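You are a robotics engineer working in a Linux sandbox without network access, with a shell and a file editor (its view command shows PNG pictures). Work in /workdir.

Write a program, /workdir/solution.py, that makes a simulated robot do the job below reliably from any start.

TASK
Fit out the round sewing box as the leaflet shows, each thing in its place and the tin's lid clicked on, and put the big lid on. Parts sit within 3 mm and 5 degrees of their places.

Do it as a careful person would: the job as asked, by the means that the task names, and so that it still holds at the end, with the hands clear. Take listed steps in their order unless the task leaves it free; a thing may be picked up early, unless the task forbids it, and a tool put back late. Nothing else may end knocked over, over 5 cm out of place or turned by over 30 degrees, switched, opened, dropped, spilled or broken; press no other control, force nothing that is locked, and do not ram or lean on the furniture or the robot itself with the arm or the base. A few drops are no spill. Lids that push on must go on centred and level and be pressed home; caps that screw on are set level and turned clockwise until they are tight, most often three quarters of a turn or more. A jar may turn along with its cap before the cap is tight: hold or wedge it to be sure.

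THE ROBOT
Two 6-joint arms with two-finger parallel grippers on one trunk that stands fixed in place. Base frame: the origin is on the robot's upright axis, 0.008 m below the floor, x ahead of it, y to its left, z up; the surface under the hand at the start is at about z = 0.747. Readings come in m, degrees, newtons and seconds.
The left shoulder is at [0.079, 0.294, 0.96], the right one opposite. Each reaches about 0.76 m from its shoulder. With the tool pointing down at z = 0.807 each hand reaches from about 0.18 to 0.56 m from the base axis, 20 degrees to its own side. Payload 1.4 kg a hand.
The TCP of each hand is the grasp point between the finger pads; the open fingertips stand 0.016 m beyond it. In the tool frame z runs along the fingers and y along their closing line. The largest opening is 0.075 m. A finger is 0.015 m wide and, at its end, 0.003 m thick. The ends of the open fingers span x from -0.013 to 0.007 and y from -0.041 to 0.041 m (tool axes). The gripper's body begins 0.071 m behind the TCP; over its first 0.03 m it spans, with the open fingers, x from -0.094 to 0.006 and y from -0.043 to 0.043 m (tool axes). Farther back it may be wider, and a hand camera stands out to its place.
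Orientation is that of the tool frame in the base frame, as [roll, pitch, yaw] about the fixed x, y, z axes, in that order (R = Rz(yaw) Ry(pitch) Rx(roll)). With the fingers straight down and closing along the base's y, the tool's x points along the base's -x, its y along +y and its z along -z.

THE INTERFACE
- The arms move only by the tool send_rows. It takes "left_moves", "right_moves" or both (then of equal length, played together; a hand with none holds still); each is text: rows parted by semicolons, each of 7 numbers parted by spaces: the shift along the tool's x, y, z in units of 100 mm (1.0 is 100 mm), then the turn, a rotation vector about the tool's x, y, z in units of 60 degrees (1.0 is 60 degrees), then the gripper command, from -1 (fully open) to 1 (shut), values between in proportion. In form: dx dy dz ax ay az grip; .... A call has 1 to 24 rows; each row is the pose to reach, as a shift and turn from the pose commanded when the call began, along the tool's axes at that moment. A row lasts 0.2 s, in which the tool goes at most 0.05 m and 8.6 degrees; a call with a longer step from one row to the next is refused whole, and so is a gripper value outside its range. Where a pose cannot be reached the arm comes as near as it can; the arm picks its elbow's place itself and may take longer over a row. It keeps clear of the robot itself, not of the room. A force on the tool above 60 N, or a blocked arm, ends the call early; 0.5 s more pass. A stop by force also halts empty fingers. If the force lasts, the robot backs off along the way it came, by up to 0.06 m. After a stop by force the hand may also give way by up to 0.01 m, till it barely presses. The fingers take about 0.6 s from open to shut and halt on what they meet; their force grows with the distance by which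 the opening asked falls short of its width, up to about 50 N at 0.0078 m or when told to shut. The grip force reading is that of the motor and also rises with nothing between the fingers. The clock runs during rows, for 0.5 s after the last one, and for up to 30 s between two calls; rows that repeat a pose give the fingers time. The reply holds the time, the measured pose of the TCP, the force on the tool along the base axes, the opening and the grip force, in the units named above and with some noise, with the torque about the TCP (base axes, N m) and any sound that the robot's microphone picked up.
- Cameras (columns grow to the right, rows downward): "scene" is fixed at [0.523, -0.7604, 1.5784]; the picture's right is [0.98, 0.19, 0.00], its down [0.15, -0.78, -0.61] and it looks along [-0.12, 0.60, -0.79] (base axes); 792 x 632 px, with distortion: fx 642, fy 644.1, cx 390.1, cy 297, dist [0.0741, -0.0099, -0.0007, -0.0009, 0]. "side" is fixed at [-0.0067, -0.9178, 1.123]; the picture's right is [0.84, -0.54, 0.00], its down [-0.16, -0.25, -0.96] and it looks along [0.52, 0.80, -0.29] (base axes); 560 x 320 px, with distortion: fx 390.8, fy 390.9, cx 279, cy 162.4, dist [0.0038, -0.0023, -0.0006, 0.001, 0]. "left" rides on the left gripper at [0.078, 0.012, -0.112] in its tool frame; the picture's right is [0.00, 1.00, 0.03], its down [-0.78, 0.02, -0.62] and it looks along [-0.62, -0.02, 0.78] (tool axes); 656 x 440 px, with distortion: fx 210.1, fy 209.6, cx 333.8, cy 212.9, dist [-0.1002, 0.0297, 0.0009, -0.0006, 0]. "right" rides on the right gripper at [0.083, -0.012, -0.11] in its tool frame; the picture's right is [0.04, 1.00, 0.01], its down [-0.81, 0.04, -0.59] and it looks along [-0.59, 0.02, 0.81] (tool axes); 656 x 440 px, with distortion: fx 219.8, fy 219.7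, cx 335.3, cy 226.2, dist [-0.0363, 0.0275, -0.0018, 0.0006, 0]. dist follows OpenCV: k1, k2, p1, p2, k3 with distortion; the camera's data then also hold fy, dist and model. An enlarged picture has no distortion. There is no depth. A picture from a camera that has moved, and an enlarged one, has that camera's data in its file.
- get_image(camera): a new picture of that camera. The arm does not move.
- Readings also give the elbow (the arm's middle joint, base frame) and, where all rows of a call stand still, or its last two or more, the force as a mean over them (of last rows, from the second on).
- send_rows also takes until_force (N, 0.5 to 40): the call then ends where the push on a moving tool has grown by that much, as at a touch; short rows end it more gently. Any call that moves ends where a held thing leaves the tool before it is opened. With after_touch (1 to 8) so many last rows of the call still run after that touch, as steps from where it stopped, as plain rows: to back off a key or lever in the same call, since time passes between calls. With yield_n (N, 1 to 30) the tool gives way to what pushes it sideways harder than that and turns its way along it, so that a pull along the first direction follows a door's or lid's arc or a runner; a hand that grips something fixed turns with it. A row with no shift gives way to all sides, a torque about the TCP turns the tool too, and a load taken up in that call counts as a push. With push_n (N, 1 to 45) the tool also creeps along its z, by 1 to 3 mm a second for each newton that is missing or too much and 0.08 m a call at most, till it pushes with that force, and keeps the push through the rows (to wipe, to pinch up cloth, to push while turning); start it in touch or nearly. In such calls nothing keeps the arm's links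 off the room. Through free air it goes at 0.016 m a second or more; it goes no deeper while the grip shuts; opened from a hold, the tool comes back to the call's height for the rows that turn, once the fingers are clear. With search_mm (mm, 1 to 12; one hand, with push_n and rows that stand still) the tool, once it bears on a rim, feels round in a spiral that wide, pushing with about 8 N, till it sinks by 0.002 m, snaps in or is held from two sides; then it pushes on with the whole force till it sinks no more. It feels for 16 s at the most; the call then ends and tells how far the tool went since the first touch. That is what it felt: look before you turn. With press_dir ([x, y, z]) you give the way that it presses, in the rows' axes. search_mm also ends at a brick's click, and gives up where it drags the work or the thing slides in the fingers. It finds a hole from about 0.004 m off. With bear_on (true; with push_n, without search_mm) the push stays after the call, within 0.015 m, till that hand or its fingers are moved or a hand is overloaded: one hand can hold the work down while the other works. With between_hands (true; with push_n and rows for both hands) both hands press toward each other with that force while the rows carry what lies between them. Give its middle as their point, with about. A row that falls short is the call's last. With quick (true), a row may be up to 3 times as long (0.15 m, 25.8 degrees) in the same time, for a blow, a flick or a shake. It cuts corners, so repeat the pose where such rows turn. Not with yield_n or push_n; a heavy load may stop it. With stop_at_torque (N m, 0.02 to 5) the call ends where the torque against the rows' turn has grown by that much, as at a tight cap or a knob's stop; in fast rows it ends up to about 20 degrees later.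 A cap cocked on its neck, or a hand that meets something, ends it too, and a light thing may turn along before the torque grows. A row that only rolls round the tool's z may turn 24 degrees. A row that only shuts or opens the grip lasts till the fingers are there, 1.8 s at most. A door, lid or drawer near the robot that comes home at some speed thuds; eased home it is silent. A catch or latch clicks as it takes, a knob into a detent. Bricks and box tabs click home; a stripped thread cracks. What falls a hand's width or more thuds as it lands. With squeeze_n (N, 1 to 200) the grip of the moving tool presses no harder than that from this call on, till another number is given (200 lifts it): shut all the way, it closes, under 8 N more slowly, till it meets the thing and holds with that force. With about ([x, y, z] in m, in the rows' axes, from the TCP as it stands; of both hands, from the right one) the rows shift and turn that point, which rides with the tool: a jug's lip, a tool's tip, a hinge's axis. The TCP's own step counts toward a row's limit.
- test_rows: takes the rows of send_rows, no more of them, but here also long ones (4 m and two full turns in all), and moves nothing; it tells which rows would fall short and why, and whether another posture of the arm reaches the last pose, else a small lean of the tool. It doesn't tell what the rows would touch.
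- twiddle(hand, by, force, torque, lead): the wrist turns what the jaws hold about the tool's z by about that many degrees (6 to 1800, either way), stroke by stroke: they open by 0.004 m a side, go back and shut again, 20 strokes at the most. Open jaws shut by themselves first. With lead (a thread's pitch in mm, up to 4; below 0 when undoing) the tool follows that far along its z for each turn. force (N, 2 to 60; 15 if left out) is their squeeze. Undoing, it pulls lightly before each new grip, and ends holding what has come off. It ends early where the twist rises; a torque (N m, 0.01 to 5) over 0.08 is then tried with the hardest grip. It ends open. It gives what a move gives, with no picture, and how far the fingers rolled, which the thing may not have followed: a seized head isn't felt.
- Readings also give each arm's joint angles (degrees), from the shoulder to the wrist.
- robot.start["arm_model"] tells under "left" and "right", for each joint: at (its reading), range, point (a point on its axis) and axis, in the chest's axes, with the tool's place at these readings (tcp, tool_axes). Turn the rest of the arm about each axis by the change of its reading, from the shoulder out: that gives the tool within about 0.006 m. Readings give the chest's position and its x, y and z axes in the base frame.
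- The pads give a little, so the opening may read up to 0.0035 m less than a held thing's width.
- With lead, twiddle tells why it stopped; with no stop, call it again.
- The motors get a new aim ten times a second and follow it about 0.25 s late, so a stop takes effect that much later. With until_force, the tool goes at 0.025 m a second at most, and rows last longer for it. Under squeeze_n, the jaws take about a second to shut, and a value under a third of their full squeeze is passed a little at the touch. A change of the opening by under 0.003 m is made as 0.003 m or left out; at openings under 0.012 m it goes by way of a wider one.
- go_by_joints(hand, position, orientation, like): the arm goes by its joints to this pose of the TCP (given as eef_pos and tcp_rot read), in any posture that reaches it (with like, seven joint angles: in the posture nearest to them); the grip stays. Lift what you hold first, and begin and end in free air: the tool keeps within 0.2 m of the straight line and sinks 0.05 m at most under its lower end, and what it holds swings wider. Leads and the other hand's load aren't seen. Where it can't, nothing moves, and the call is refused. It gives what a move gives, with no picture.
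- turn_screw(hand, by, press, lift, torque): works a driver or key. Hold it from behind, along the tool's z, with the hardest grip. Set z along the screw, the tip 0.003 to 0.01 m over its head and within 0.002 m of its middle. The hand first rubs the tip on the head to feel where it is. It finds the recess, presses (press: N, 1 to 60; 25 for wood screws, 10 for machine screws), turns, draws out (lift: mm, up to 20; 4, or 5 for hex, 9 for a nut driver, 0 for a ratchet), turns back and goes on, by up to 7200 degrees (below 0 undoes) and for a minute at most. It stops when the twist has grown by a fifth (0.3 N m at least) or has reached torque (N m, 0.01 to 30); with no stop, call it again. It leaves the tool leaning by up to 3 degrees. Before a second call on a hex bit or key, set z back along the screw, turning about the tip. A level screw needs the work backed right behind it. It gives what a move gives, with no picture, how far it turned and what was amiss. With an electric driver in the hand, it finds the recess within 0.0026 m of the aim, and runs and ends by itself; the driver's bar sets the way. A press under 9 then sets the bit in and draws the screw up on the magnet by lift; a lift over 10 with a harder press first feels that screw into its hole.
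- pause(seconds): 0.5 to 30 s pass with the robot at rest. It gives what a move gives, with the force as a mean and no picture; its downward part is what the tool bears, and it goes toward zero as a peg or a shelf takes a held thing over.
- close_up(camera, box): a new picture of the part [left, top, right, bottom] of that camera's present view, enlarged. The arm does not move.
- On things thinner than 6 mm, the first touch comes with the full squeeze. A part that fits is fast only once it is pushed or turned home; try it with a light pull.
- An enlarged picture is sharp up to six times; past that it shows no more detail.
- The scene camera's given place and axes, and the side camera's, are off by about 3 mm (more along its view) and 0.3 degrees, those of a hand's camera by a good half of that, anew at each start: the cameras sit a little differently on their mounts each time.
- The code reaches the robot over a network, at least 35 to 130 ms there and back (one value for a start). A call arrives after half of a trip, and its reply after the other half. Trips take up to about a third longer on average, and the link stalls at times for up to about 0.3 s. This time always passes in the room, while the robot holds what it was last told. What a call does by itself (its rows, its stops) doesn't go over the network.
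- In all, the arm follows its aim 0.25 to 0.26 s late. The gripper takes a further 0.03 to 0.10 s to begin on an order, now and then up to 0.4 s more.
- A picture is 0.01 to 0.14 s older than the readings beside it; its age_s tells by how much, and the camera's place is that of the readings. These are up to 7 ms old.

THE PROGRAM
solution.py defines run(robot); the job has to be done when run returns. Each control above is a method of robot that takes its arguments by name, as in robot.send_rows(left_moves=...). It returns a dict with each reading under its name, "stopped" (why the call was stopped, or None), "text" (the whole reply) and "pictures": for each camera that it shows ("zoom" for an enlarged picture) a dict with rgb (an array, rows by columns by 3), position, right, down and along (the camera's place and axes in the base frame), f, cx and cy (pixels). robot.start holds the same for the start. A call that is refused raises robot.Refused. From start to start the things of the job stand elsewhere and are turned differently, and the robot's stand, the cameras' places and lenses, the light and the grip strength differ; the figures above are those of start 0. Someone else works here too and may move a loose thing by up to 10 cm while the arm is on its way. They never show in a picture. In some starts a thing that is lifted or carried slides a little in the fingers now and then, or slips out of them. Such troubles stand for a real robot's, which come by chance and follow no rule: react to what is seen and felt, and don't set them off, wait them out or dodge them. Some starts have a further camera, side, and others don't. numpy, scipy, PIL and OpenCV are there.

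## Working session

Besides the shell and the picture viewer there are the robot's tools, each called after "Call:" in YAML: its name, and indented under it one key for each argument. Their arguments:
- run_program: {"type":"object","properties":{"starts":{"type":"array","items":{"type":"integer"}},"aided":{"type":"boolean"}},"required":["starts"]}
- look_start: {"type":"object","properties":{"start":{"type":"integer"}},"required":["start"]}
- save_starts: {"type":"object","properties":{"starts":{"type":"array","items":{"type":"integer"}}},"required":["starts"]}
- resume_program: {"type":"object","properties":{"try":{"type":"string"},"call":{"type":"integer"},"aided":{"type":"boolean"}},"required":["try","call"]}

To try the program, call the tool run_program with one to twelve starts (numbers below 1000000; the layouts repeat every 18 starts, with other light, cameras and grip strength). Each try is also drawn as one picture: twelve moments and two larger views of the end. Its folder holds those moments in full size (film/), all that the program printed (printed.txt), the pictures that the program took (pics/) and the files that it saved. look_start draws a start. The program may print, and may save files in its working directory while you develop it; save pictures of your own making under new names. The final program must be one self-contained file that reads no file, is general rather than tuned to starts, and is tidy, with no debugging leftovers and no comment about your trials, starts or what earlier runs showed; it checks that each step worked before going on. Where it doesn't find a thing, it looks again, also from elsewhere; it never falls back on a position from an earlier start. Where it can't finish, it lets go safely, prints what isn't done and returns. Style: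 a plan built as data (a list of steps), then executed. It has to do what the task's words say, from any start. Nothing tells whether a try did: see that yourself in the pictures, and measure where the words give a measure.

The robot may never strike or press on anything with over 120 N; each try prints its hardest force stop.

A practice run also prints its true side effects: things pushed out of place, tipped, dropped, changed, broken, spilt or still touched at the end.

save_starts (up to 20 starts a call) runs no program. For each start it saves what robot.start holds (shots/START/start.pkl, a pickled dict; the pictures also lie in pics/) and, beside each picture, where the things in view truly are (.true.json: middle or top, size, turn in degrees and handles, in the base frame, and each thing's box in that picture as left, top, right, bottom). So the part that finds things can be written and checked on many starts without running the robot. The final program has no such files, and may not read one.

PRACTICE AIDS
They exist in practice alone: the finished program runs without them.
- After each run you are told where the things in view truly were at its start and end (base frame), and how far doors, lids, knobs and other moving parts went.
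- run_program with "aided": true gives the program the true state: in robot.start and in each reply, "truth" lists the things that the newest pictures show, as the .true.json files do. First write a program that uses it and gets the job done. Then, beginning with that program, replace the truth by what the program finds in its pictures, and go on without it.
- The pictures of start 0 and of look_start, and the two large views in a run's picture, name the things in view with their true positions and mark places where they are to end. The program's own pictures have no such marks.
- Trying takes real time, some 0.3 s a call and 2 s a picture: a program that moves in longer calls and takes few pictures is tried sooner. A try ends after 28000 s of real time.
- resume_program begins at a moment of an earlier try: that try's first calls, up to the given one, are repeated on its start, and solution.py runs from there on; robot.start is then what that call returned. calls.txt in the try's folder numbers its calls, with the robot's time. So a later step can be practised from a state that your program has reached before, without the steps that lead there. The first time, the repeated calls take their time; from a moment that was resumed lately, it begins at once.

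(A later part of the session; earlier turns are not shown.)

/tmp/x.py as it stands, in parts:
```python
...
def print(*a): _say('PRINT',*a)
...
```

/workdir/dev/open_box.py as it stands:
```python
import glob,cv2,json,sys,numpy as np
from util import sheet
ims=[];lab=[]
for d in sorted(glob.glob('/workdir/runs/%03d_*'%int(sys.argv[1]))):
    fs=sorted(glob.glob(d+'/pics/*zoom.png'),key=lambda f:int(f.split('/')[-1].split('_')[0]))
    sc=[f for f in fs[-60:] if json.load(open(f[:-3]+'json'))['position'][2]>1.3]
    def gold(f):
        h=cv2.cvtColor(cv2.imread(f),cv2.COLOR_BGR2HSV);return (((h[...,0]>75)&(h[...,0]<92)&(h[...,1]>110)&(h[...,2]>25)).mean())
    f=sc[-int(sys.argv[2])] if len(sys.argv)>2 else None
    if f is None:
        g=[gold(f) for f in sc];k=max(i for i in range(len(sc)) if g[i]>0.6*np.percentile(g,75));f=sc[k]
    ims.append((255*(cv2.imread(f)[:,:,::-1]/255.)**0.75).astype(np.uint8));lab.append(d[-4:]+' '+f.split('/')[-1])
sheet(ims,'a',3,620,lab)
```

View /workdir/v/a.png

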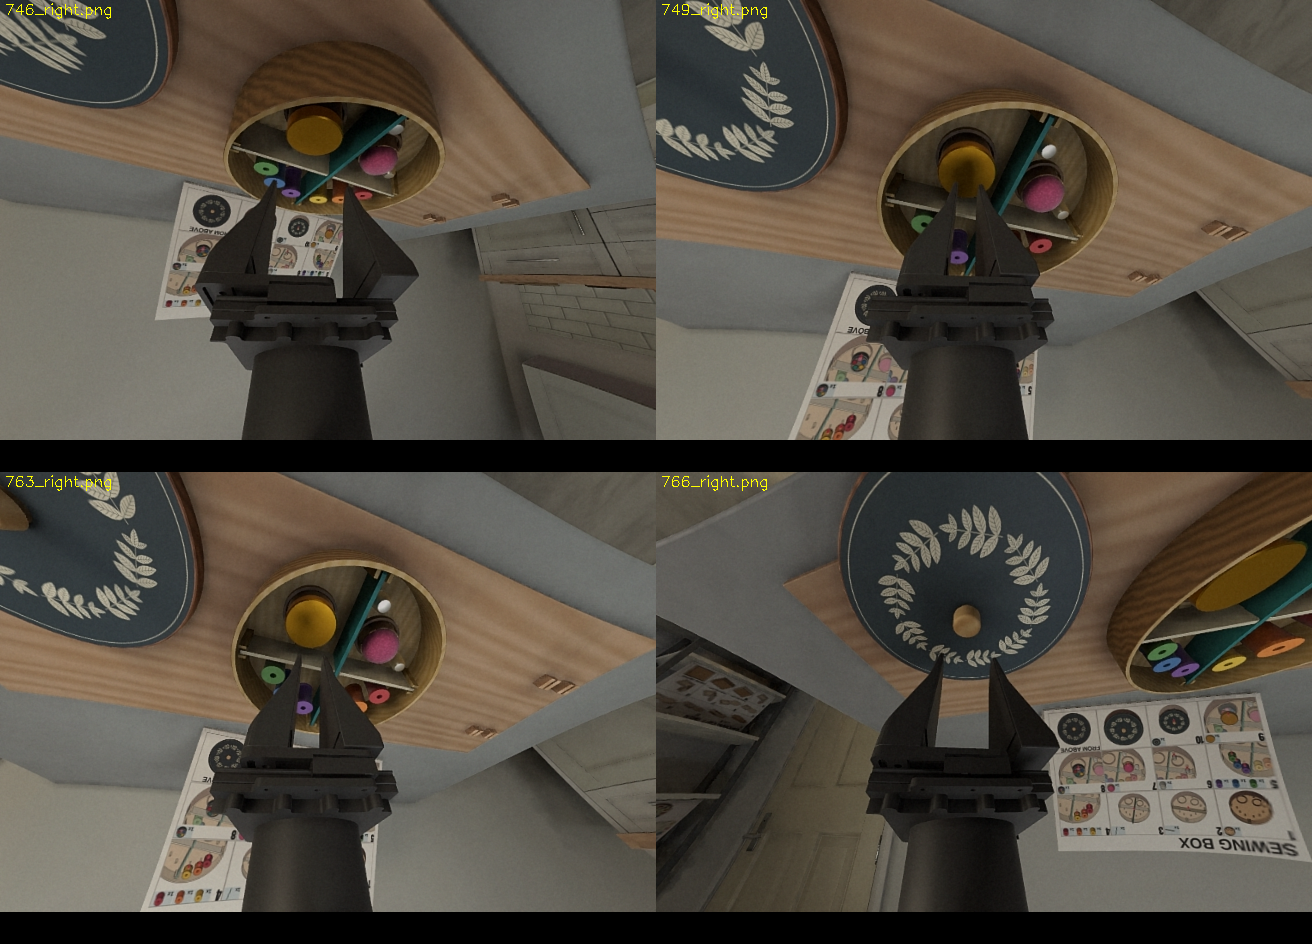

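Call:
run_program:
  starts: [2026,2027,2028,2029,2030,2031,2032,2033,2034]

```text
start 2026: the program ran to its end; ended at 743 s after 689 calls; force stops 0; side effects: none; picture: runs/028_start2026/film.png
truly, at the start (base frame, m): cream divider middle [0.414, 0.2, 0.773], turned -1.0 degrees; teal divider middle [0.413, 0.263, 0.773], turned -1.0 degrees; red cotton reel middle [0.376, 0.085, 0.773], turned -125.0 degrees; orange cotton reel middle [0.42, 0.116, 0.773], turned -32.0 degrees; yellow cotton reel middle [0.424, 0.022, 0.773], turned 161.0 degrees; green cotton reel middle [0.338, 0.026, 0.773], turned 100.0 degrees; blue cotton reel middle [0.307, 0.13, 0.773], turned -153.0 degrees; purple cotton reel middle [0.346, 0.154, 0.773], turned -22.0 degrees; thimble middle [0.459, 0.06, 0.766], turned 4.0 degrees; thimble middle [0.458, 0.03, 0.766], turned -17.0 degrees; pincushion middle [0.493, 0.162, 0.773], turned -80.0 degrees; button tin middle [0.529, 0.076, 0.769], turned -101.0 degrees; sewing box lid middle [0.432, -0.403, 0.775], turned -146.0 degrees; button tin lid middle [0.546, -0.005, 0.76], turned -124.0 degrees; round sewing box middle [0.381, -0.127, 0.781], turned -91.0 degrees; sewing project board middle [0.406, -0.127, 0.755], turned -91.0 degrees
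truly, at the end (base frame, m): cream divider middle [0.382, -0.127, 0.779], turned -91.0 degrees; teal divider middle [0.382, -0.127, 0.779], turned -1.0 degrees; red cotton reel middle [0.405, -0.06, 0.779], turned -176.0 degrees; orange cotton reel middle [0.433, -0.078, 0.779], turned -33.0 degrees; yellow cotton reel middle [0.449, -0.106, 0.779], turned -160.0 degrees; green cotton reel middle [0.449, -0.151, 0.779], turned 139.0 degrees; blue cotton reel middle [0.431, -0.178, 0.779], turned -177.0 degrees; purple cotton reel middle [0.403, -0.195, 0.779], turned -78.0 degrees; thimble middle [0.365, -0.049, 0.772], turned -48.0 degrees; thimble middle [0.305, -0.108, 0.772], turned -98.0 degrees; pincushion middle [0.344, -0.088, 0.779], turned -121.0 degrees; button tin middle [0.338, -0.17, 0.775], turned -142.0 degrees; sewing box lid middle [0.383, -0.127, 0.815], turned -107.0 degrees; button tin lid middle [0.338, -0.17, 0.786], turned -155.0 degrees
red reel onto its peg: no longer where it was: thimble
The box is fitted out and closed.

start 2027: the program ran to its end; ended at 804 s after 734 calls; force stops 0; side effects: none; picture: runs/028_start2027/film.png
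truly, at the start (base frame, m): cream divider middle [0.38, 0.366, 0.775], turned 21.0 degrees; teal divider middle [0.376, 0.317, 0.775], turned -175.0 degrees; red cotton reel middle [0.411, 0.12, 0.775], turned -5.0 degrees; orange cotton reel middle [0.435, 0.2, 0.775], turned -40.0 degrees; yellow cotton reel middle [0.394, 0.272, 0.775], turned -88.0 degrees; purple cotton reel middle [0.356, 0.253, 0.775], turned 133.0 degrees; blue cotton reel middle [0.252, 0.088, 0.775], turned -78.0 degrees; green cotton reel middle [0.304, 0.275, 0.775], turned 100.0 degrees; thimble middle [0.287, 0.182, 0.768], turned -177.0 degrees; thimble middle [0.369, 0.132, 0.768], turned 92.0 degrees; pincushion middle [0.455, 0.248, 0.775], turned -87.0 degrees; button tin middle [0.493, 0.194, 0.771], turned -90.0 degrees; sewing box lid middle [0.362, -0.34, 0.777], turned 145.0 degrees; button tin lid middle [0.509, 0.106, 0.763], turned 88.0 degrees; round sewing box middle [0.381, -0.029, 0.783], turned -85.0 degrees; sewing project board middle [0.406, -0.026, 0.757], turned -85.0 degrees
truly, at the end (base frame, m): cream divider middle [0.383, -0.028, 0.781], turned -85.0 degrees; teal divider middle [0.383, -0.028, 0.781], turned -174.0 degrees; red cotton reel middle [0.397, 0.042, 0.781], turned 21.0 degrees; orange cotton reel middle [0.427, 0.027, 0.781], turned -55.0 degrees; yellow cotton reel middle [0.448, 0.0, 0.781], turned -176.0 degrees; purple cotton reel middle [0.451, -0.044, 0.781], turned 58.0 degrees; blue cotton reel middle [0.437, -0.073, 0.781], turned -92.0 degrees; green cotton reel middle [0.411, -0.093, 0.781], turned 155.0 degrees; thimble middle [0.303, -0.018, 0.774], turned 139.0 degrees; pincushion middle [0.341, 0.005, 0.781], turned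 -121.0 degrees; button tin middle [0.344, -0.076, 0.777], turned -124.0 degrees; sewing box lid middle [0.382, -0.029, 0.817], turned -169.0 degrees; button tin lid middle [0.344, -0.076, 0.789], turned 54.0 degrees
blue reel onto its peg: the blue reel isn't where it was
The box is fitted out and closed.

start 2028: the program ran to its end; ended at 720 s after 660 calls; force stops 0; side effects: none; picture: runs/028_start2028/film.png
truly, at the start (base frame, m): cream divider middle [0.429, 0.229, 0.768], turned 180.0 degrees; teal divider middle [0.436, 0.199, 0.768], turned 180.0 degrees; red cotton reel middle [0.365, 0.025, 0.768], turned -30.0 degrees; orange cotton reel middle [0.308, -0.001, 0.768], turned 12.0 degrees; yellow cotton reel middle [0.312, 0.04, 0.768], turned 33.0 degrees; purple cotton reel middle [0.424, 0.154, 0.768], turned 75.0 degrees; blue cotton reel middle [0.315, 0.12, 0.768], turned 99.0 degrees; green cotton reel middle [0.354, 0.097, 0.768], turned -54.0 degrees; thimble middle [0.412, 0.0, 0.761], turned -116.0 degrees; thimble middle [0.551, -0.129, 0.761], turned -138.0 degrees; pincushion middle [0.527, 0.106, 0.768], turned 38.0 degrees; button tin middle [0.512, 0.026, 0.764], turned 119.0 degrees; sewing box lid middle [0.311, -0.428, 0.77], turned -30.0 degrees; button tin lid middle [0.528, -0.036, 0.756], turned 177.0 degrees; round sewing box middle [0.403, -0.161, 0.776], turned -90.0 degrees; sewing project board middle [0.428, -0.161, 0.75], turned -90.0 degrees
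truly, at the end (base frame, m): cream divider middle [0.402, -0.162, 0.774], turned 90.0 degrees; teal divider middle [0.402, -0.162, 0.774], turned 180.0 degrees; red cotton reel middle [0.424, -0.094, 0.774], turned -82.0 degrees; orange cotton reel middle [0.453, -0.111, 0.774], turned -68.0 degrees; yellow cotton reel middle [0.47, -0.14, 0.774], turned 72.0 degrees; purple cotton reel middle [0.471, -0.184, 0.774], turned 95.0 degrees; blue cotton reel middle [0.453, -0.212, 0.774], turned 79.0 degrees; green cotton reel middle [0.425, -0.228, 0.774], turned -106.0 degrees; thimble middle [0.385, -0.084, 0.767], turned 152.0 degrees; pincushion middle [0.365, -0.123, 0.774], turned 7.0 degrees; button tin middle [0.36, -0.203, 0.77], turned 20.0 degrees; sewing box lid middle [0.403, -0.162, 0.81], turned 29.0 degrees; button tin lid middle [0.36, -0.203, 0.782], turned 167.0 degrees
The box is fitted out and closed.

start 2029: the program ran to its end; ended at 763 s after 721 calls; force stops 0; side effects: none; picture: runs/028_start2029/film.png
truly, at the start (base frame, m): cream divider middle [0.535, 0.383, 0.775], turned -174.0 degrees; teal divider middle [0.54, 0.339, 0.775], turned -174.0 degrees; red cotton reel middle [0.525, 0.208, 0.775], turned 144.0 degrees; orange cotton reel middle [0.432, 0.246, 0.775], turned 38.0 degrees; yellow cotton reel middle [0.557, 0.26, 0.775], turned 31.0 degrees; green cotton reel middle [0.494, 0.284, 0.775], turned -3.0 degrees; blue cotton reel middle [0.423, 0.133, 0.775], turned 37.0 degrees; purple cotton reel middle [0.474, 0.116, 0.775], turned 132.0 degrees; thimble middle [0.424, 0.209, 0.768], turned 156.0 degrees; thimble middle [0.548, 0.161, 0.768], turned 20.0 degrees; pincushion middle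 [0.603, 0.256, 0.775], turned -21.0 degrees; button tin middle [0.592, 0.196, 0.771], turned 24.0 degrees; sewing box lid middle [0.637, -0.291, 0.777], turned 7.0 degrees; button tin lid middle [0.669, 0.098, 0.762], turned 177.0 degrees; round sewing box middle [0.554, -0.007, 0.783], turned -84.0 degrees; sewing project board middle [0.578, -0.004, 0.757], turned -84.0 degrees
truly, at the end (base frame, m): cream divider middle [0.555, -0.007, 0.781], turned 97.0 degrees; teal divider middle [0.555, -0.007, 0.781], turned -173.0 degrees; red cotton reel middle [0.569, 0.062, 0.781], turned 150.0 degrees; orange cotton reel middle [0.599, 0.048, 0.781], turned 25.0 degrees; yellow cotton reel middle [0.618, 0.022, 0.781], turned -21.0 degrees; green cotton reel middle [0.624, -0.02, 0.781], turned -6.0 degrees; blue cotton reel middle [0.611, -0.051, 0.781], turned 25.0 degrees; purple cotton reel middle [0.584, -0.071, 0.781], turned 108.0 degrees; thimble middle [0.475, 0.002, 0.774], turned 64.0 degrees; pincushion middle [0.512, 0.027, 0.781], turned -44.0 degrees; button tin middle [0.518, -0.054, 0.777], turned -9.0 degrees; sewing box lid middle [0.555, -0.007, 0.817], turned 33.0 degrees; button tin lid middle [0.518, -0.054, 0.789], turned 174.0 degrees
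The box is fitted out and closed.

start 2030: the program ran to its end; ended at 669 s after 684 calls; force stops 0; side effects: none; picture: runs/028_start2030/film.png
truly, at the start (base frame, m): cream divider middle [0.472, 0.256, 0.762], turned -2.0 degrees; teal divider middle [0.473, 0.301, 0.762], turned -2.0 degrees; red cotton reel middle [0.462, 0.2, 0.762], turned 78.0 degrees; orange cotton reel middle [0.518, 0.057, 0.762], turned -28.0 degrees; yellow cotton reel middle [0.576, -0.064, 0.762], turned -88.0 degrees; green cotton reel middle [0.404, 0.095, 0.762], turned 139.0 degrees; blue cotton reel middle [0.354, 0.208, 0.762], turned -120.0 degrees; purple cotton reel middle [0.39, 0.232, 0.762], turned -75.0 degrees; thimble middle [0.45, 0.059, 0.755], turned 137.0 degrees; thimble middle [0.517, 0.103, 0.755], turned 17.0 degrees; pincushion middle [0.551, 0.179, 0.762], turned -10.0 degrees; button tin middle [0.56, 0.117, 0.758], turned 43.0 degrees; sewing box lid middle [0.43, -0.38, 0.764], turned -94.0 degrees; button tin lid middle [0.573, 0.01, 0.749], turned -18.0 degrees; round sewing box middle [0.436, -0.088, 0.77], turned -92.0 degrees; sewing project board middle [0.461, -0.089, 0.744], turned -92.0 degrees
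truly, at the end (base frame, m): cream divider middle [0.436, -0.088, 0.768], turned -92.0 degrees; teal divider middle [0.436, -0.088, 0.768], turned -2.0 degrees; red cotton reel middle [0.461, -0.022, 0.768], turned 86.0 degrees; orange cotton reel middle [0.488, -0.04, 0.768], turned -30.0 degrees; yellow cotton reel middle [0.505, -0.067, 0.768], turned -10.0 degrees; green cotton reel middle [0.503, -0.112, 0.768], turned 167.0 degrees; blue cotton reel middle [0.485, -0.139, 0.768], turned -152.0 degrees; purple cotton reel middle [0.456, -0.155, 0.768], turned -143.0 degrees; thimble middle [0.359, -0.067, 0.761], turned 55.0 degrees; thimble middle [0.42, -0.009, 0.761], turned -6.0 degrees; pincushion middle [0.398, -0.048, 0.768], turned -32.0 degrees; button tin middle [0.393, -0.13, 0.764], turned 11.0 degrees; sewing box lid middle [0.436, -0.089, 0.804], turned -56.0 degrees; button tin lid middle [0.393, -0.13, 0.775], turned -10.0 degrees
The box is fitted out and closed.

start 2031: the program ran to its end; ended at 739 s after 715 calls; force stops 0; side effects: none; picture: runs/028_start2031/film.png
truly, at the start (base frame, m): cream divider middle [0.507, 0.259, 0.763], turned 180.0 degrees; teal divider middle [0.506, 0.214, 0.763], turned 180.0 degrees; red cotton reel middle [0.395, 0.152, 0.763], turned -17.0 degrees; orange cotton reel middle [0.493, 0.17, 0.763], turned 55.0 degrees; yellow cotton reel middle [0.549, 0.063, 0.763], turned 14.0 degrees; purple cotton reel middle [0.624, -0.137, 0.763], turned 111.0 degrees; blue cotton reel middle [0.451, 0.167, 0.763], turned -19.0 degrees; green cotton reel middle [0.515, 0.045, 0.763], turned 8.0 degrees; thimble middle [0.409, 0.057, 0.756], turned -49.0 degrees; thimble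 middle [0.448, -0.276, 0.756], turned 144.0 degrees; pincushion middle [0.566, 0.169, 0.763], turned 97.0 degrees; button tin middle [0.598, 0.081, 0.759], turned -129.0 degrees; sewing box lid middle [0.514, -0.403, 0.765], turned -45.0 degrees; button tin lid middle [0.626, 0.005, 0.75], turned 104.0 degrees; round sewing box middle [0.479, -0.131, 0.771], turned -90.0 degrees; sewing project board middle [0.504, -0.131, 0.745], turned -90.0 degrees
truly, at the end (base frame, m): cream divider middle [0.482, -0.134, 0.769], turned 90.0 degrees; teal divider middle [0.482, -0.134, 0.769], turned -180.0 degrees; red cotton reel middle [0.504, -0.065, 0.769], turned -67.0 degrees; orange cotton reel middle [0.532, -0.084, 0.769], turned 24.0 degrees; yellow cotton reel middle [0.549, -0.112, 0.769], turned -25.0 degrees; purple cotton reel middle [0.55, -0.155, 0.769], turned 180.0 degrees; blue cotton reel middle [0.533, -0.183, 0.769], turned -39.0 degrees; green cotton reel middle [0.504, -0.201, 0.769], turned -33.0 degrees; thimble middle [0.404, -0.116, 0.762], turned -129.0 degrees; thimble middle [0.463, -0.056, 0.762], turned 164.0 degrees; pincushion middle [0.443, -0.095, 0.769], turned 117.0 degrees; button tin middle [0.44, -0.177, 0.765], turned -179.0 degrees; sewing box lid middle [0.482, -0.134, 0.805], turned -15.0 degrees; button tin lid middle [0.44, -0.177, 0.776], turned 84.0 degrees
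red reel onto its peg: no longer where it was: yellow reel
The box is fitted out and closed.

start 2032: the program ran to its end; ended at 686 s after 712 calls; force stops 0; side effects: none; picture: runs/028_start2032/film.png
truly, at the start (base frame, m): cream divider middle [0.43, 0.194, 0.773], turned 177.0 degrees; teal divider middle [0.458, 0.255, 0.773], turned 174.0 degrees; red cotton reel middle [0.336, 0.135, 0.773], turned 124.0 degrees; orange cotton reel middle [0.448, 0.019, 0.773], turned -143.0 degrees; yellow cotton reel middle [0.439, 0.069, 0.773], turned -137.0 degrees; green cotton reel middle [0.316, 0.059, 0.773], turned 36.0 degrees; blue cotton reel middle [0.497, 0.148, 0.773], turned -11.0 degrees; purple cotton reel middle [0.432, 0.143, 0.773], turned 121.0 degrees; thimble middle [0.398, 0.063, 0.766], turned -20.0 degrees; thimble middle [0.369, 0.053, 0.766], turned 131.0 degrees; pincushion middle [0.55, 0.144, 0.773], turned -127.0 degrees; button tin middle [0.562, 0.072, 0.769], turned -72.0 degrees; sewing box lid middle [0.305, -0.382, 0.775], turned -138.0 degrees; button tin lid middle [0.558, -0.047, 0.761], turned -45.0 degrees; round sewing box middle [0.389, -0.129, 0.781], turned -96.0 degrees; sewing project board middle [0.414, -0.132, 0.755], turned -96.0 degrees
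truly, at the end (base frame, m): cream divider middle [0.39, -0.129, 0.779], turned 84.0 degrees; teal divider middle [0.39, -0.129, 0.779], turned 174.0 degrees; red cotton reel middle [0.419, -0.064, 0.779], turned 146.0 degrees; orange cotton reel middle [0.445, -0.084, 0.779], turned -140.0 degrees; yellow cotton reel middle [0.459, -0.115, 0.779], turned -96.0 degrees; green cotton reel middle [0.454, -0.159, 0.779], turned 59.0 degrees; blue cotton reel middle [0.434, -0.184, 0.779], turned -38.0 degrees; purple cotton reel middle [0.405, -0.199, 0.779], turned 65.0 degrees; pincushion middle [0.357, -0.087, 0.779], turned -163.0 degrees; button tin middle [0.344, -0.167, 0.775], turned -99.0 degrees; sewing box lid middle [0.389, -0.13, 0.815], turned -95.0 degrees; button tin lid middle [0.344, -0.167, 0.787], turned -52.0 degrees
The box is fitted out and closed.

start 2033: the program ran to its end; ended at 671 s after 707 calls; force stops 0; side effects: none; picture: runs/028_start2033/film.png
truly, at the start (base frame, m): cream divider middle [0.484, 0.357, 0.766], turned 5.0 degrees; teal divider middle [0.48, 0.402, 0.766], turned -159.0 degrees; red cotton reel middle [0.515, 0.302, 0.766], turned -43.0 degrees; orange cotton reel middle [0.43, 0.17, 0.766], turned -169.0 degrees; yellow cotton reel middle [0.367, 0.31, 0.766], turned 35.0 degrees; purple cotton reel middle [0.382, 0.134, 0.766], turned 103.0 degrees; blue cotton reel middle [0.354, 0.229, 0.766], turned 180.0 degrees; green cotton reel middle [0.468, 0.299, 0.766], turned -146.0 degrees; thimble middle [0.499, 0.247, 0.759], turned -98.0 degrees; thimble middle [0.523, 0.197, 0.759], turned 162.0 degrees; pincushion middle [0.564, 0.287, 0.766], turned 167.0 degrees; button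 tin middle [0.6, 0.225, 0.762], turned -142.0 degrees; sewing box lid middle [0.507, -0.259, 0.768], turned 11.0 degrees; button tin lid middle [0.601, 0.124, 0.753], turned -97.0 degrees; round sewing box middle [0.488, 0.012, 0.774], turned -85.0 degrees; sewing project board middle [0.513, 0.014, 0.748], turned -85.0 degrees
truly, at the end (base frame, m): cream divider middle [0.49, 0.011, 0.772], turned -85.0 degrees; teal divider middle [0.49, 0.011, 0.772], turned -175.0 degrees; red cotton reel middle [0.506, 0.08, 0.772], turned -38.0 degrees; orange cotton reel middle [0.535, 0.065, 0.772], turned -173.0 degrees; yellow cotton reel middle [0.555, 0.038, 0.772], turned -29.0 degrees; purple cotton reel middle [0.559, -0.004, 0.772], turned 128.0 degrees; blue cotton reel middle [0.544, -0.034, 0.772], turned 154.0 degrees; green cotton reel middle [0.518, -0.054, 0.772], turned -140.0 degrees; thimble middle [0.411, 0.022, 0.765], turned 168.0 degrees; thimble middle [0.464, 0.086, 0.765], turned -163.0 degrees; pincushion middle [0.448, 0.046, 0.772], turned 132.0 degrees; button tin middle [0.451, -0.036, 0.768], turned -177.0 degrees; sewing box lid middle [0.489, 0.01, 0.808], turned 35.0 degrees; button tin lid middle [0.451, -0.036, 0.779], turned -82.0 degrees
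The box is fitted out and closed.

start 2034: the program ran to its end; ended at 733 s after 770 calls; force stops 0; side effects: none; picture: runs/028_start2034/film.png
truly, at the start (base frame, m): cream divider middle [0.386, 0.34, 0.777], turned -176.0 degrees; teal divider middle [0.405, 0.282, 0.778], turned -160.0 degrees; red cotton reel middle [0.291, 0.186, 0.777], turned -157.0 degrees; orange cotton reel middle [0.331, 0.077, 0.777], turned 163.0 degrees; yellow cotton reel middle [0.443, 0.233, 0.777], turned 156.0 degrees; purple cotton reel middle [0.27, 0.036, 0.777], turned -100.0 degrees; blue cotton reel middle [0.347, 0.198, 0.777], turned 4.0 degrees; green cotton reel middle [0.467, 0.067, 0.777], turned -111.0 degrees; thimble middle [0.302, 0.112, 0.77], turned 111.0 degrees; thimble middle [0.397, 0.112, 0.77], turned -28.0 degrees; pincushion middle [0.503, 0.227, 0.777], turned -107.0 degrees; button tin middle [0.481, 0.163, 0.773], turned 133.0 degrees; sewing box lid middle [0.351, -0.378, 0.779], turned 50.0 degrees; button tin lid middle [0.544, 0.058, 0.765], turned 1.0 degrees; round sewing box middle [0.391, -0.072, 0.785], turned -86.0 degrees; sewing project board middle [0.416, -0.07, 0.759], turned -86.0 degrees
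truly, at the end (base frame, m): cream divider middle [0.39, -0.074, 0.783], turned 94.0 degrees; teal divider middle [0.39, -0.074, 0.783], turned -176.0 degrees; red cotton reel middle [0.407, -0.006, 0.783], turned -131.0 degrees; orange cotton reel middle [0.437, -0.021, 0.783], turned 170.0 degrees; yellow cotton reel middle [0.457, -0.048, 0.783], turned 104.0 degrees; purple cotton reel middle [0.459, -0.091, 0.783], turned -76.0 degrees; blue cotton reel middle [0.445, -0.121, 0.783], turned -22.0 degrees; green cotton reel middle [0.417, -0.14, 0.783], turned -147.0 degrees; thimble middle [0.366, 0.002, 0.776], turned 75.0 degrees; thimble middle [0.313, -0.061, 0.776], turned -105.0 degrees; pincushion middle [0.349, -0.039, 0.783], turned -133.0 degrees; button tin middle [0.351, -0.119, 0.779], turned 97.0 degrees; sewing box lid middle [0.391, -0.075, 0.819], turned 104.0 degrees; button tin lid middle [0.351, -0.119, 0.791], turned -25.0 degrees
cream divider into its guides: no longer where it was: tin
The box is fitted out and closed.
```

```bash
cd /workdir; cmp solution.py dev/final_v2.py && echo same
./py open_box.py 28
./py - <<'E'
import numpy as np
# per start: box yaw+90, box centre z, cream xy, teal xy, six reels, thimbles, cushion, tin, big lid, tin lid (mm)
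D={2017:(-2.3,[445,-176,445,-176],[470,-109,497,-127,514,-156,511,-201,492,-228,464,-245],[431,-99],[409,-135],[401,-216],[445,-175]),
2018:(6,[465,-63,466,-63],[482,6,511,-9,531,-35,536,-78,521,-108,495,-128],[441,12],[424,-29],[428,-110],[465,-63]),
2019:(-6,[502,-169,502,-168],[530,-104,557,-124,571,-153,566,-196,547,-224,516,-238],[491,-91],[467,-128],[455,-207],[501,-167]),
2020:(5,[449,-106,449,-107],[465,-38,495,-51,514,-79,518,-121,504,-151,477,-171],[370,-93],[407,-71],[411,-153],[450,-107]),
2021:(-6,[351,-148,351,-148],[380,-83,406,-104,420,-134,416,-176,396,-203,366,-218],[275,-122,340,-70],[317,-106],[305,-187],[350,-148]),
2022:(2,[484,-13,484,-13],[503,56,531,39,550,11,551,-32,536,-62,507,-80],[463,64,406,3],[445,24],[443,-57],[483,-13]),
2023:(2,[489,2,489,2],[509,70,538,54,557,26,558,-18,542,-47,515,-65],[412,18,469,78],[450,39],[449,-43],[490,1]),
2024:(-6,[472,-212,472,-211],[501,-147,527,-168,542,-197,537,-240,516,-267,487,-281],[],[439,-170],[424,-249],[472,-211]),
2025:(-1,[510,-6,511,-6],[533,61,561,43,578,15,578,-28,560,-56,532,-73],[434,14],[472,33],[468,-49],[510,-5]),
2026:(-1,[382,-127,382,-127],[405,-60,433,-78,449,-106,449,-151,431,-178,403,-195],[365,-49,305,-108],[344,-88],[338,-170],[383,-127]),
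2027:(5.5,[383,-28,383,-28],[397,42,427,27,448,0,451,-44,437,-73,411,-93],[303,-18],[341,5],[344,-76],[382,-29]),
2028:(0,[402,-162,402,-162],[424,-94,453,-111,470,-140,471,-184,453,-212,425,-228],[385,-84],[365,-123],[360,-203],[403,-162]),
2029:(7,[555,-7,555,-7],[569,62,599,48,618,22,624,-20,611,-51,584,-71],[475,2],[512,27],[518,-54],[555,-7]),
2030:(-2,[436,-88,436,-88],[461,-22,488,-40,505,-67,503,-112,485,-139,456,-155],[359,-67,420,-9],[398,-48],[393,-130],[436,-89]),
2031:(0,[482,-134,482,-134],[504,-65,532,-84,549,-112,550,-155,533,-183,504,-201],[404,-116,463,-56],[443,-95],[440,-177],[482,-134]),
2032:(-6,[390,-129,390,-129],[419,-64,445,-84,459,-115,454,-159,434,-184,405,-199],[],[357,-87],[344,-167],[389,-130]),
2033:(5,[490,11,490,11],[506,80,535,65,555,38,559,-4,544,-34,518,-54],[411,22,464,86],[448,46],[451,-36],[489,10]),
2034:(4,[390,-74,390,-74],[407,-6,437,-21,457,-48,459,-91,445,-121,417,-140],[366,2,313,-61],[349,-39],[351,-119],[391,-75])}
z=lambda v:np.array(v,float).reshape(-1,2)@[1,1j]
for s,(yaw,dv,re,th,cu,ti,bl) in D.items():
    c=z(dv).mean();L=lambda v:(z(v)-c)*np.exp(-1j*np.radians(yaw))
    e=[abs(L(re)-71.4*np.exp(1j*np.radians([72,45,18,-18,-45,-72]))).max(),max([min(abs(t-(-19.2+77.1j)),abs(t-(-77.1+19.2j))) for t in L(th)]+[0]),abs(L(cu)-(-38.35+38.35j))[0],abs(L(ti)-(-42.65-42.65j))[0],abs(L(bl))[0]]
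    print(s,np.round(e,1))
E
```

```text
same
2017 [1.5 2.2 1.4 1.  1. ]
2018 [1.9 2.7 0.7 0.5 0.5]
2019 [2.  1.2 1.9 0.6 1.8]
2020 [1.7 1.2 0.8 0.8 1.1]
2021 [1.2 1.8 0.2 1.4 1. ]
2022 [1.8 1.1 0.7 0.2 1. ]
2023 [1.6 1.9 0.7 1.4 1.4]
2024 [1.5 0.  1.3 1.2 0.5]
2025 [1.4 0.6 0.8 1.4 1.1]
2026 [1.3 1.6 0.3 1.3 1. ]
2027 [1.8 2.2 1.5 1.6 1.4]
2028 [2.1 2.4 1.5 1.8 1. ]
2029 [2.1 1.3 0.7 0.5 0. ]
2030 [1.7 1.4 1.1 1.4 1. ]
2031 [1.6 1.5 0.9 0.7 0. ]
2032 [1.6 0.  1.1 0.9 1.4]
2033 [1.2 1.5 0.5 0.8 1.4]
2034 [1.3 1.5 0.6 0.8 1.4]
```

View /workdir/v/a.png

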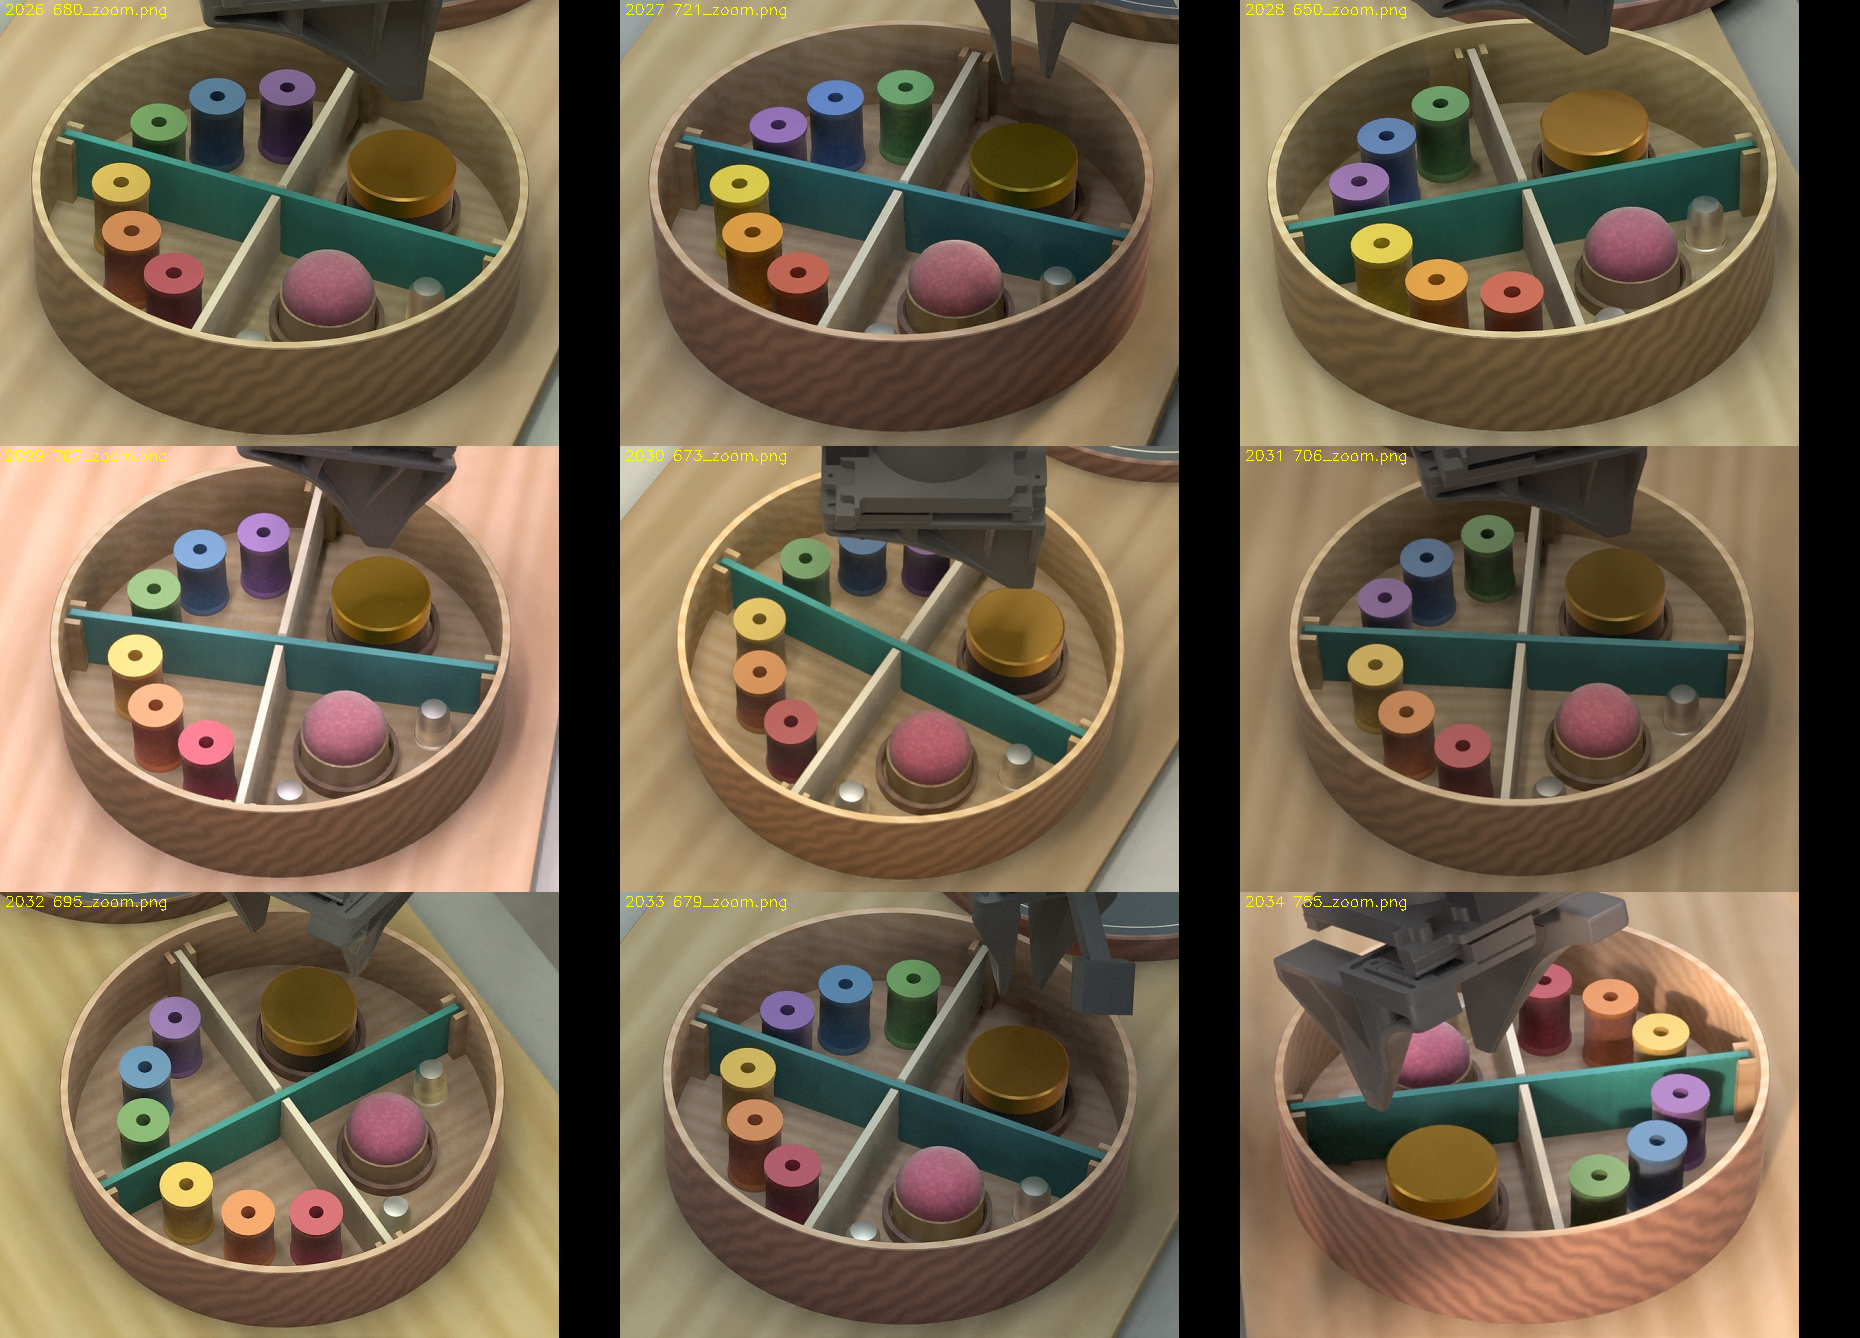

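View /workdir/runs/028_start2032/film.png

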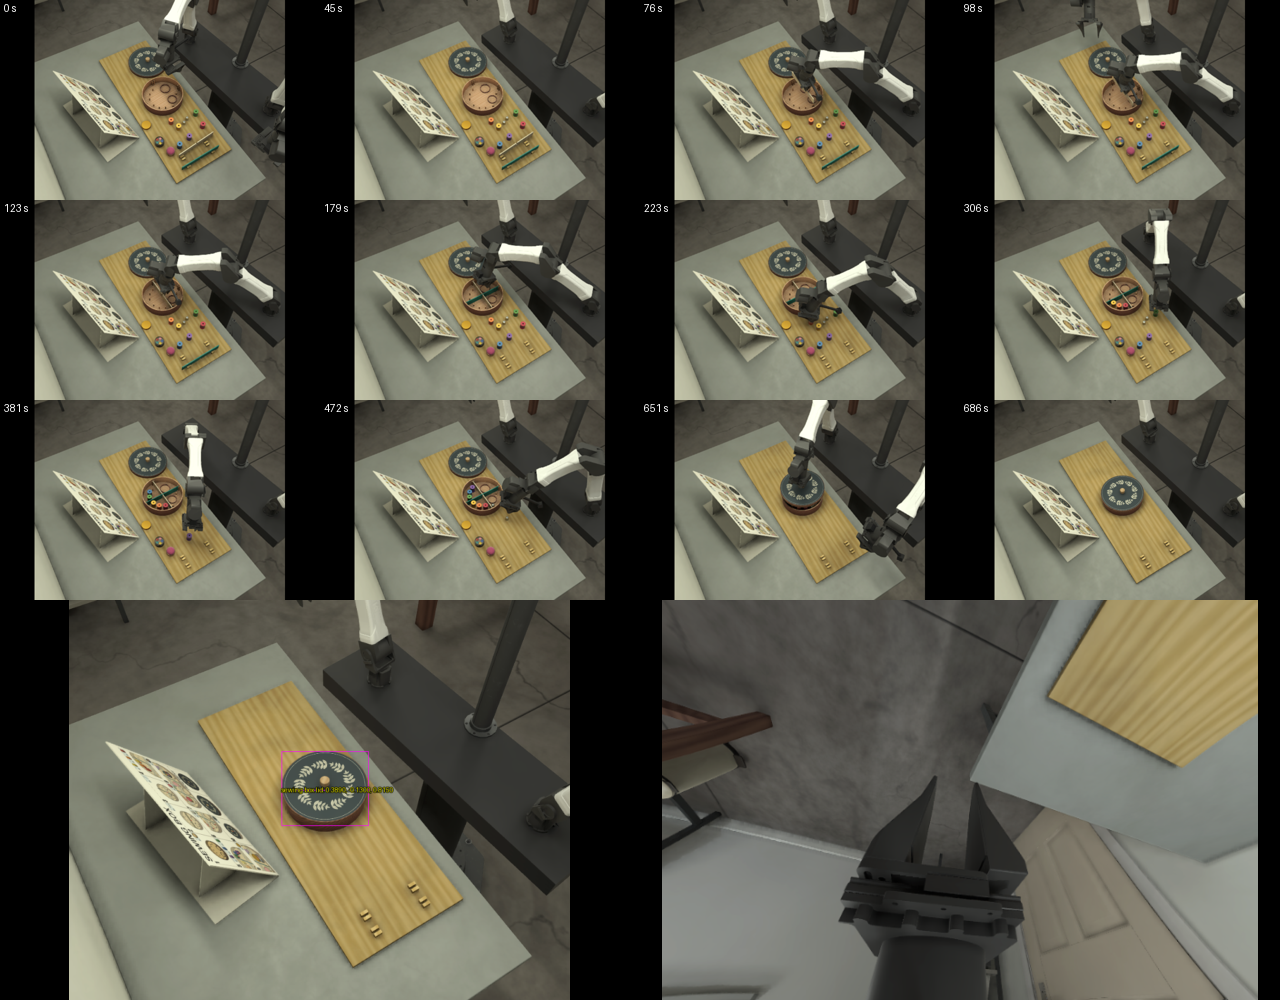

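```bash
cd /workdir; cmp solution.py runs/028_start2034/solution.py && cmp solution.py runs/027_start2017/solution.py && echo "same as tested"; grep -nE "truth|pickle|imwrite|[^._f ]open\(| open\(['\"]|TODO|debug|_say|trial" solution.py; grep -n "print(" solution.py; sed -n 1,22p solution.py
```

```text
same as tested
389:    trials = random.normal(size=(2500, len(twists))) * 1.2
405:            moved = pixels + np.tensordot(trials - amounts, rates, 1)
407:            best = trials[np.argsort(0.003 * (trials ** 2).sum(1) - worth)[:40]]
408:            trials = np.vstack([best, best.repeat(14, 0) + random.normal(size=(560, len(twists))) @ jitter.T])
1954:            print(f"Freeing the {hand.side} hand: {setback}")
2054:            print(f"{step.title}: {setback}")
2072:            print(f"Withdrawing: {setback}")
2083:        print("The box is fitted out and closed.")
2085:        print(f"Stopped: {reason}")
2086:        print("Not done: " + ("; ".join(step.title for step in plan) if plan else "everything"))
"""Fit out the round sewing box as its leaflet shows, click the tin's lid on and put the big lid on.

The box, the parts and the hands themselves are found by fitting their outlines to the cameras' pictures.
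make_plan lists the steps; execute repeats a step till the pictures show that it is done.
"""
import functools
import itertools
from dataclasses import dataclass, field

import cv2
import numpy as np
from scipy.linalg import block_diag
from scipy.ndimage import gaussian_filter1d
from scipy.optimize import linear_sum_assignment
from scipy.spatial import ConvexHull
from scipy.spatial.transform import Rotation

MM = 1e-3
DEG = np.pi / 180
UP = np.array([0.0, 0.0, 1.0])
```

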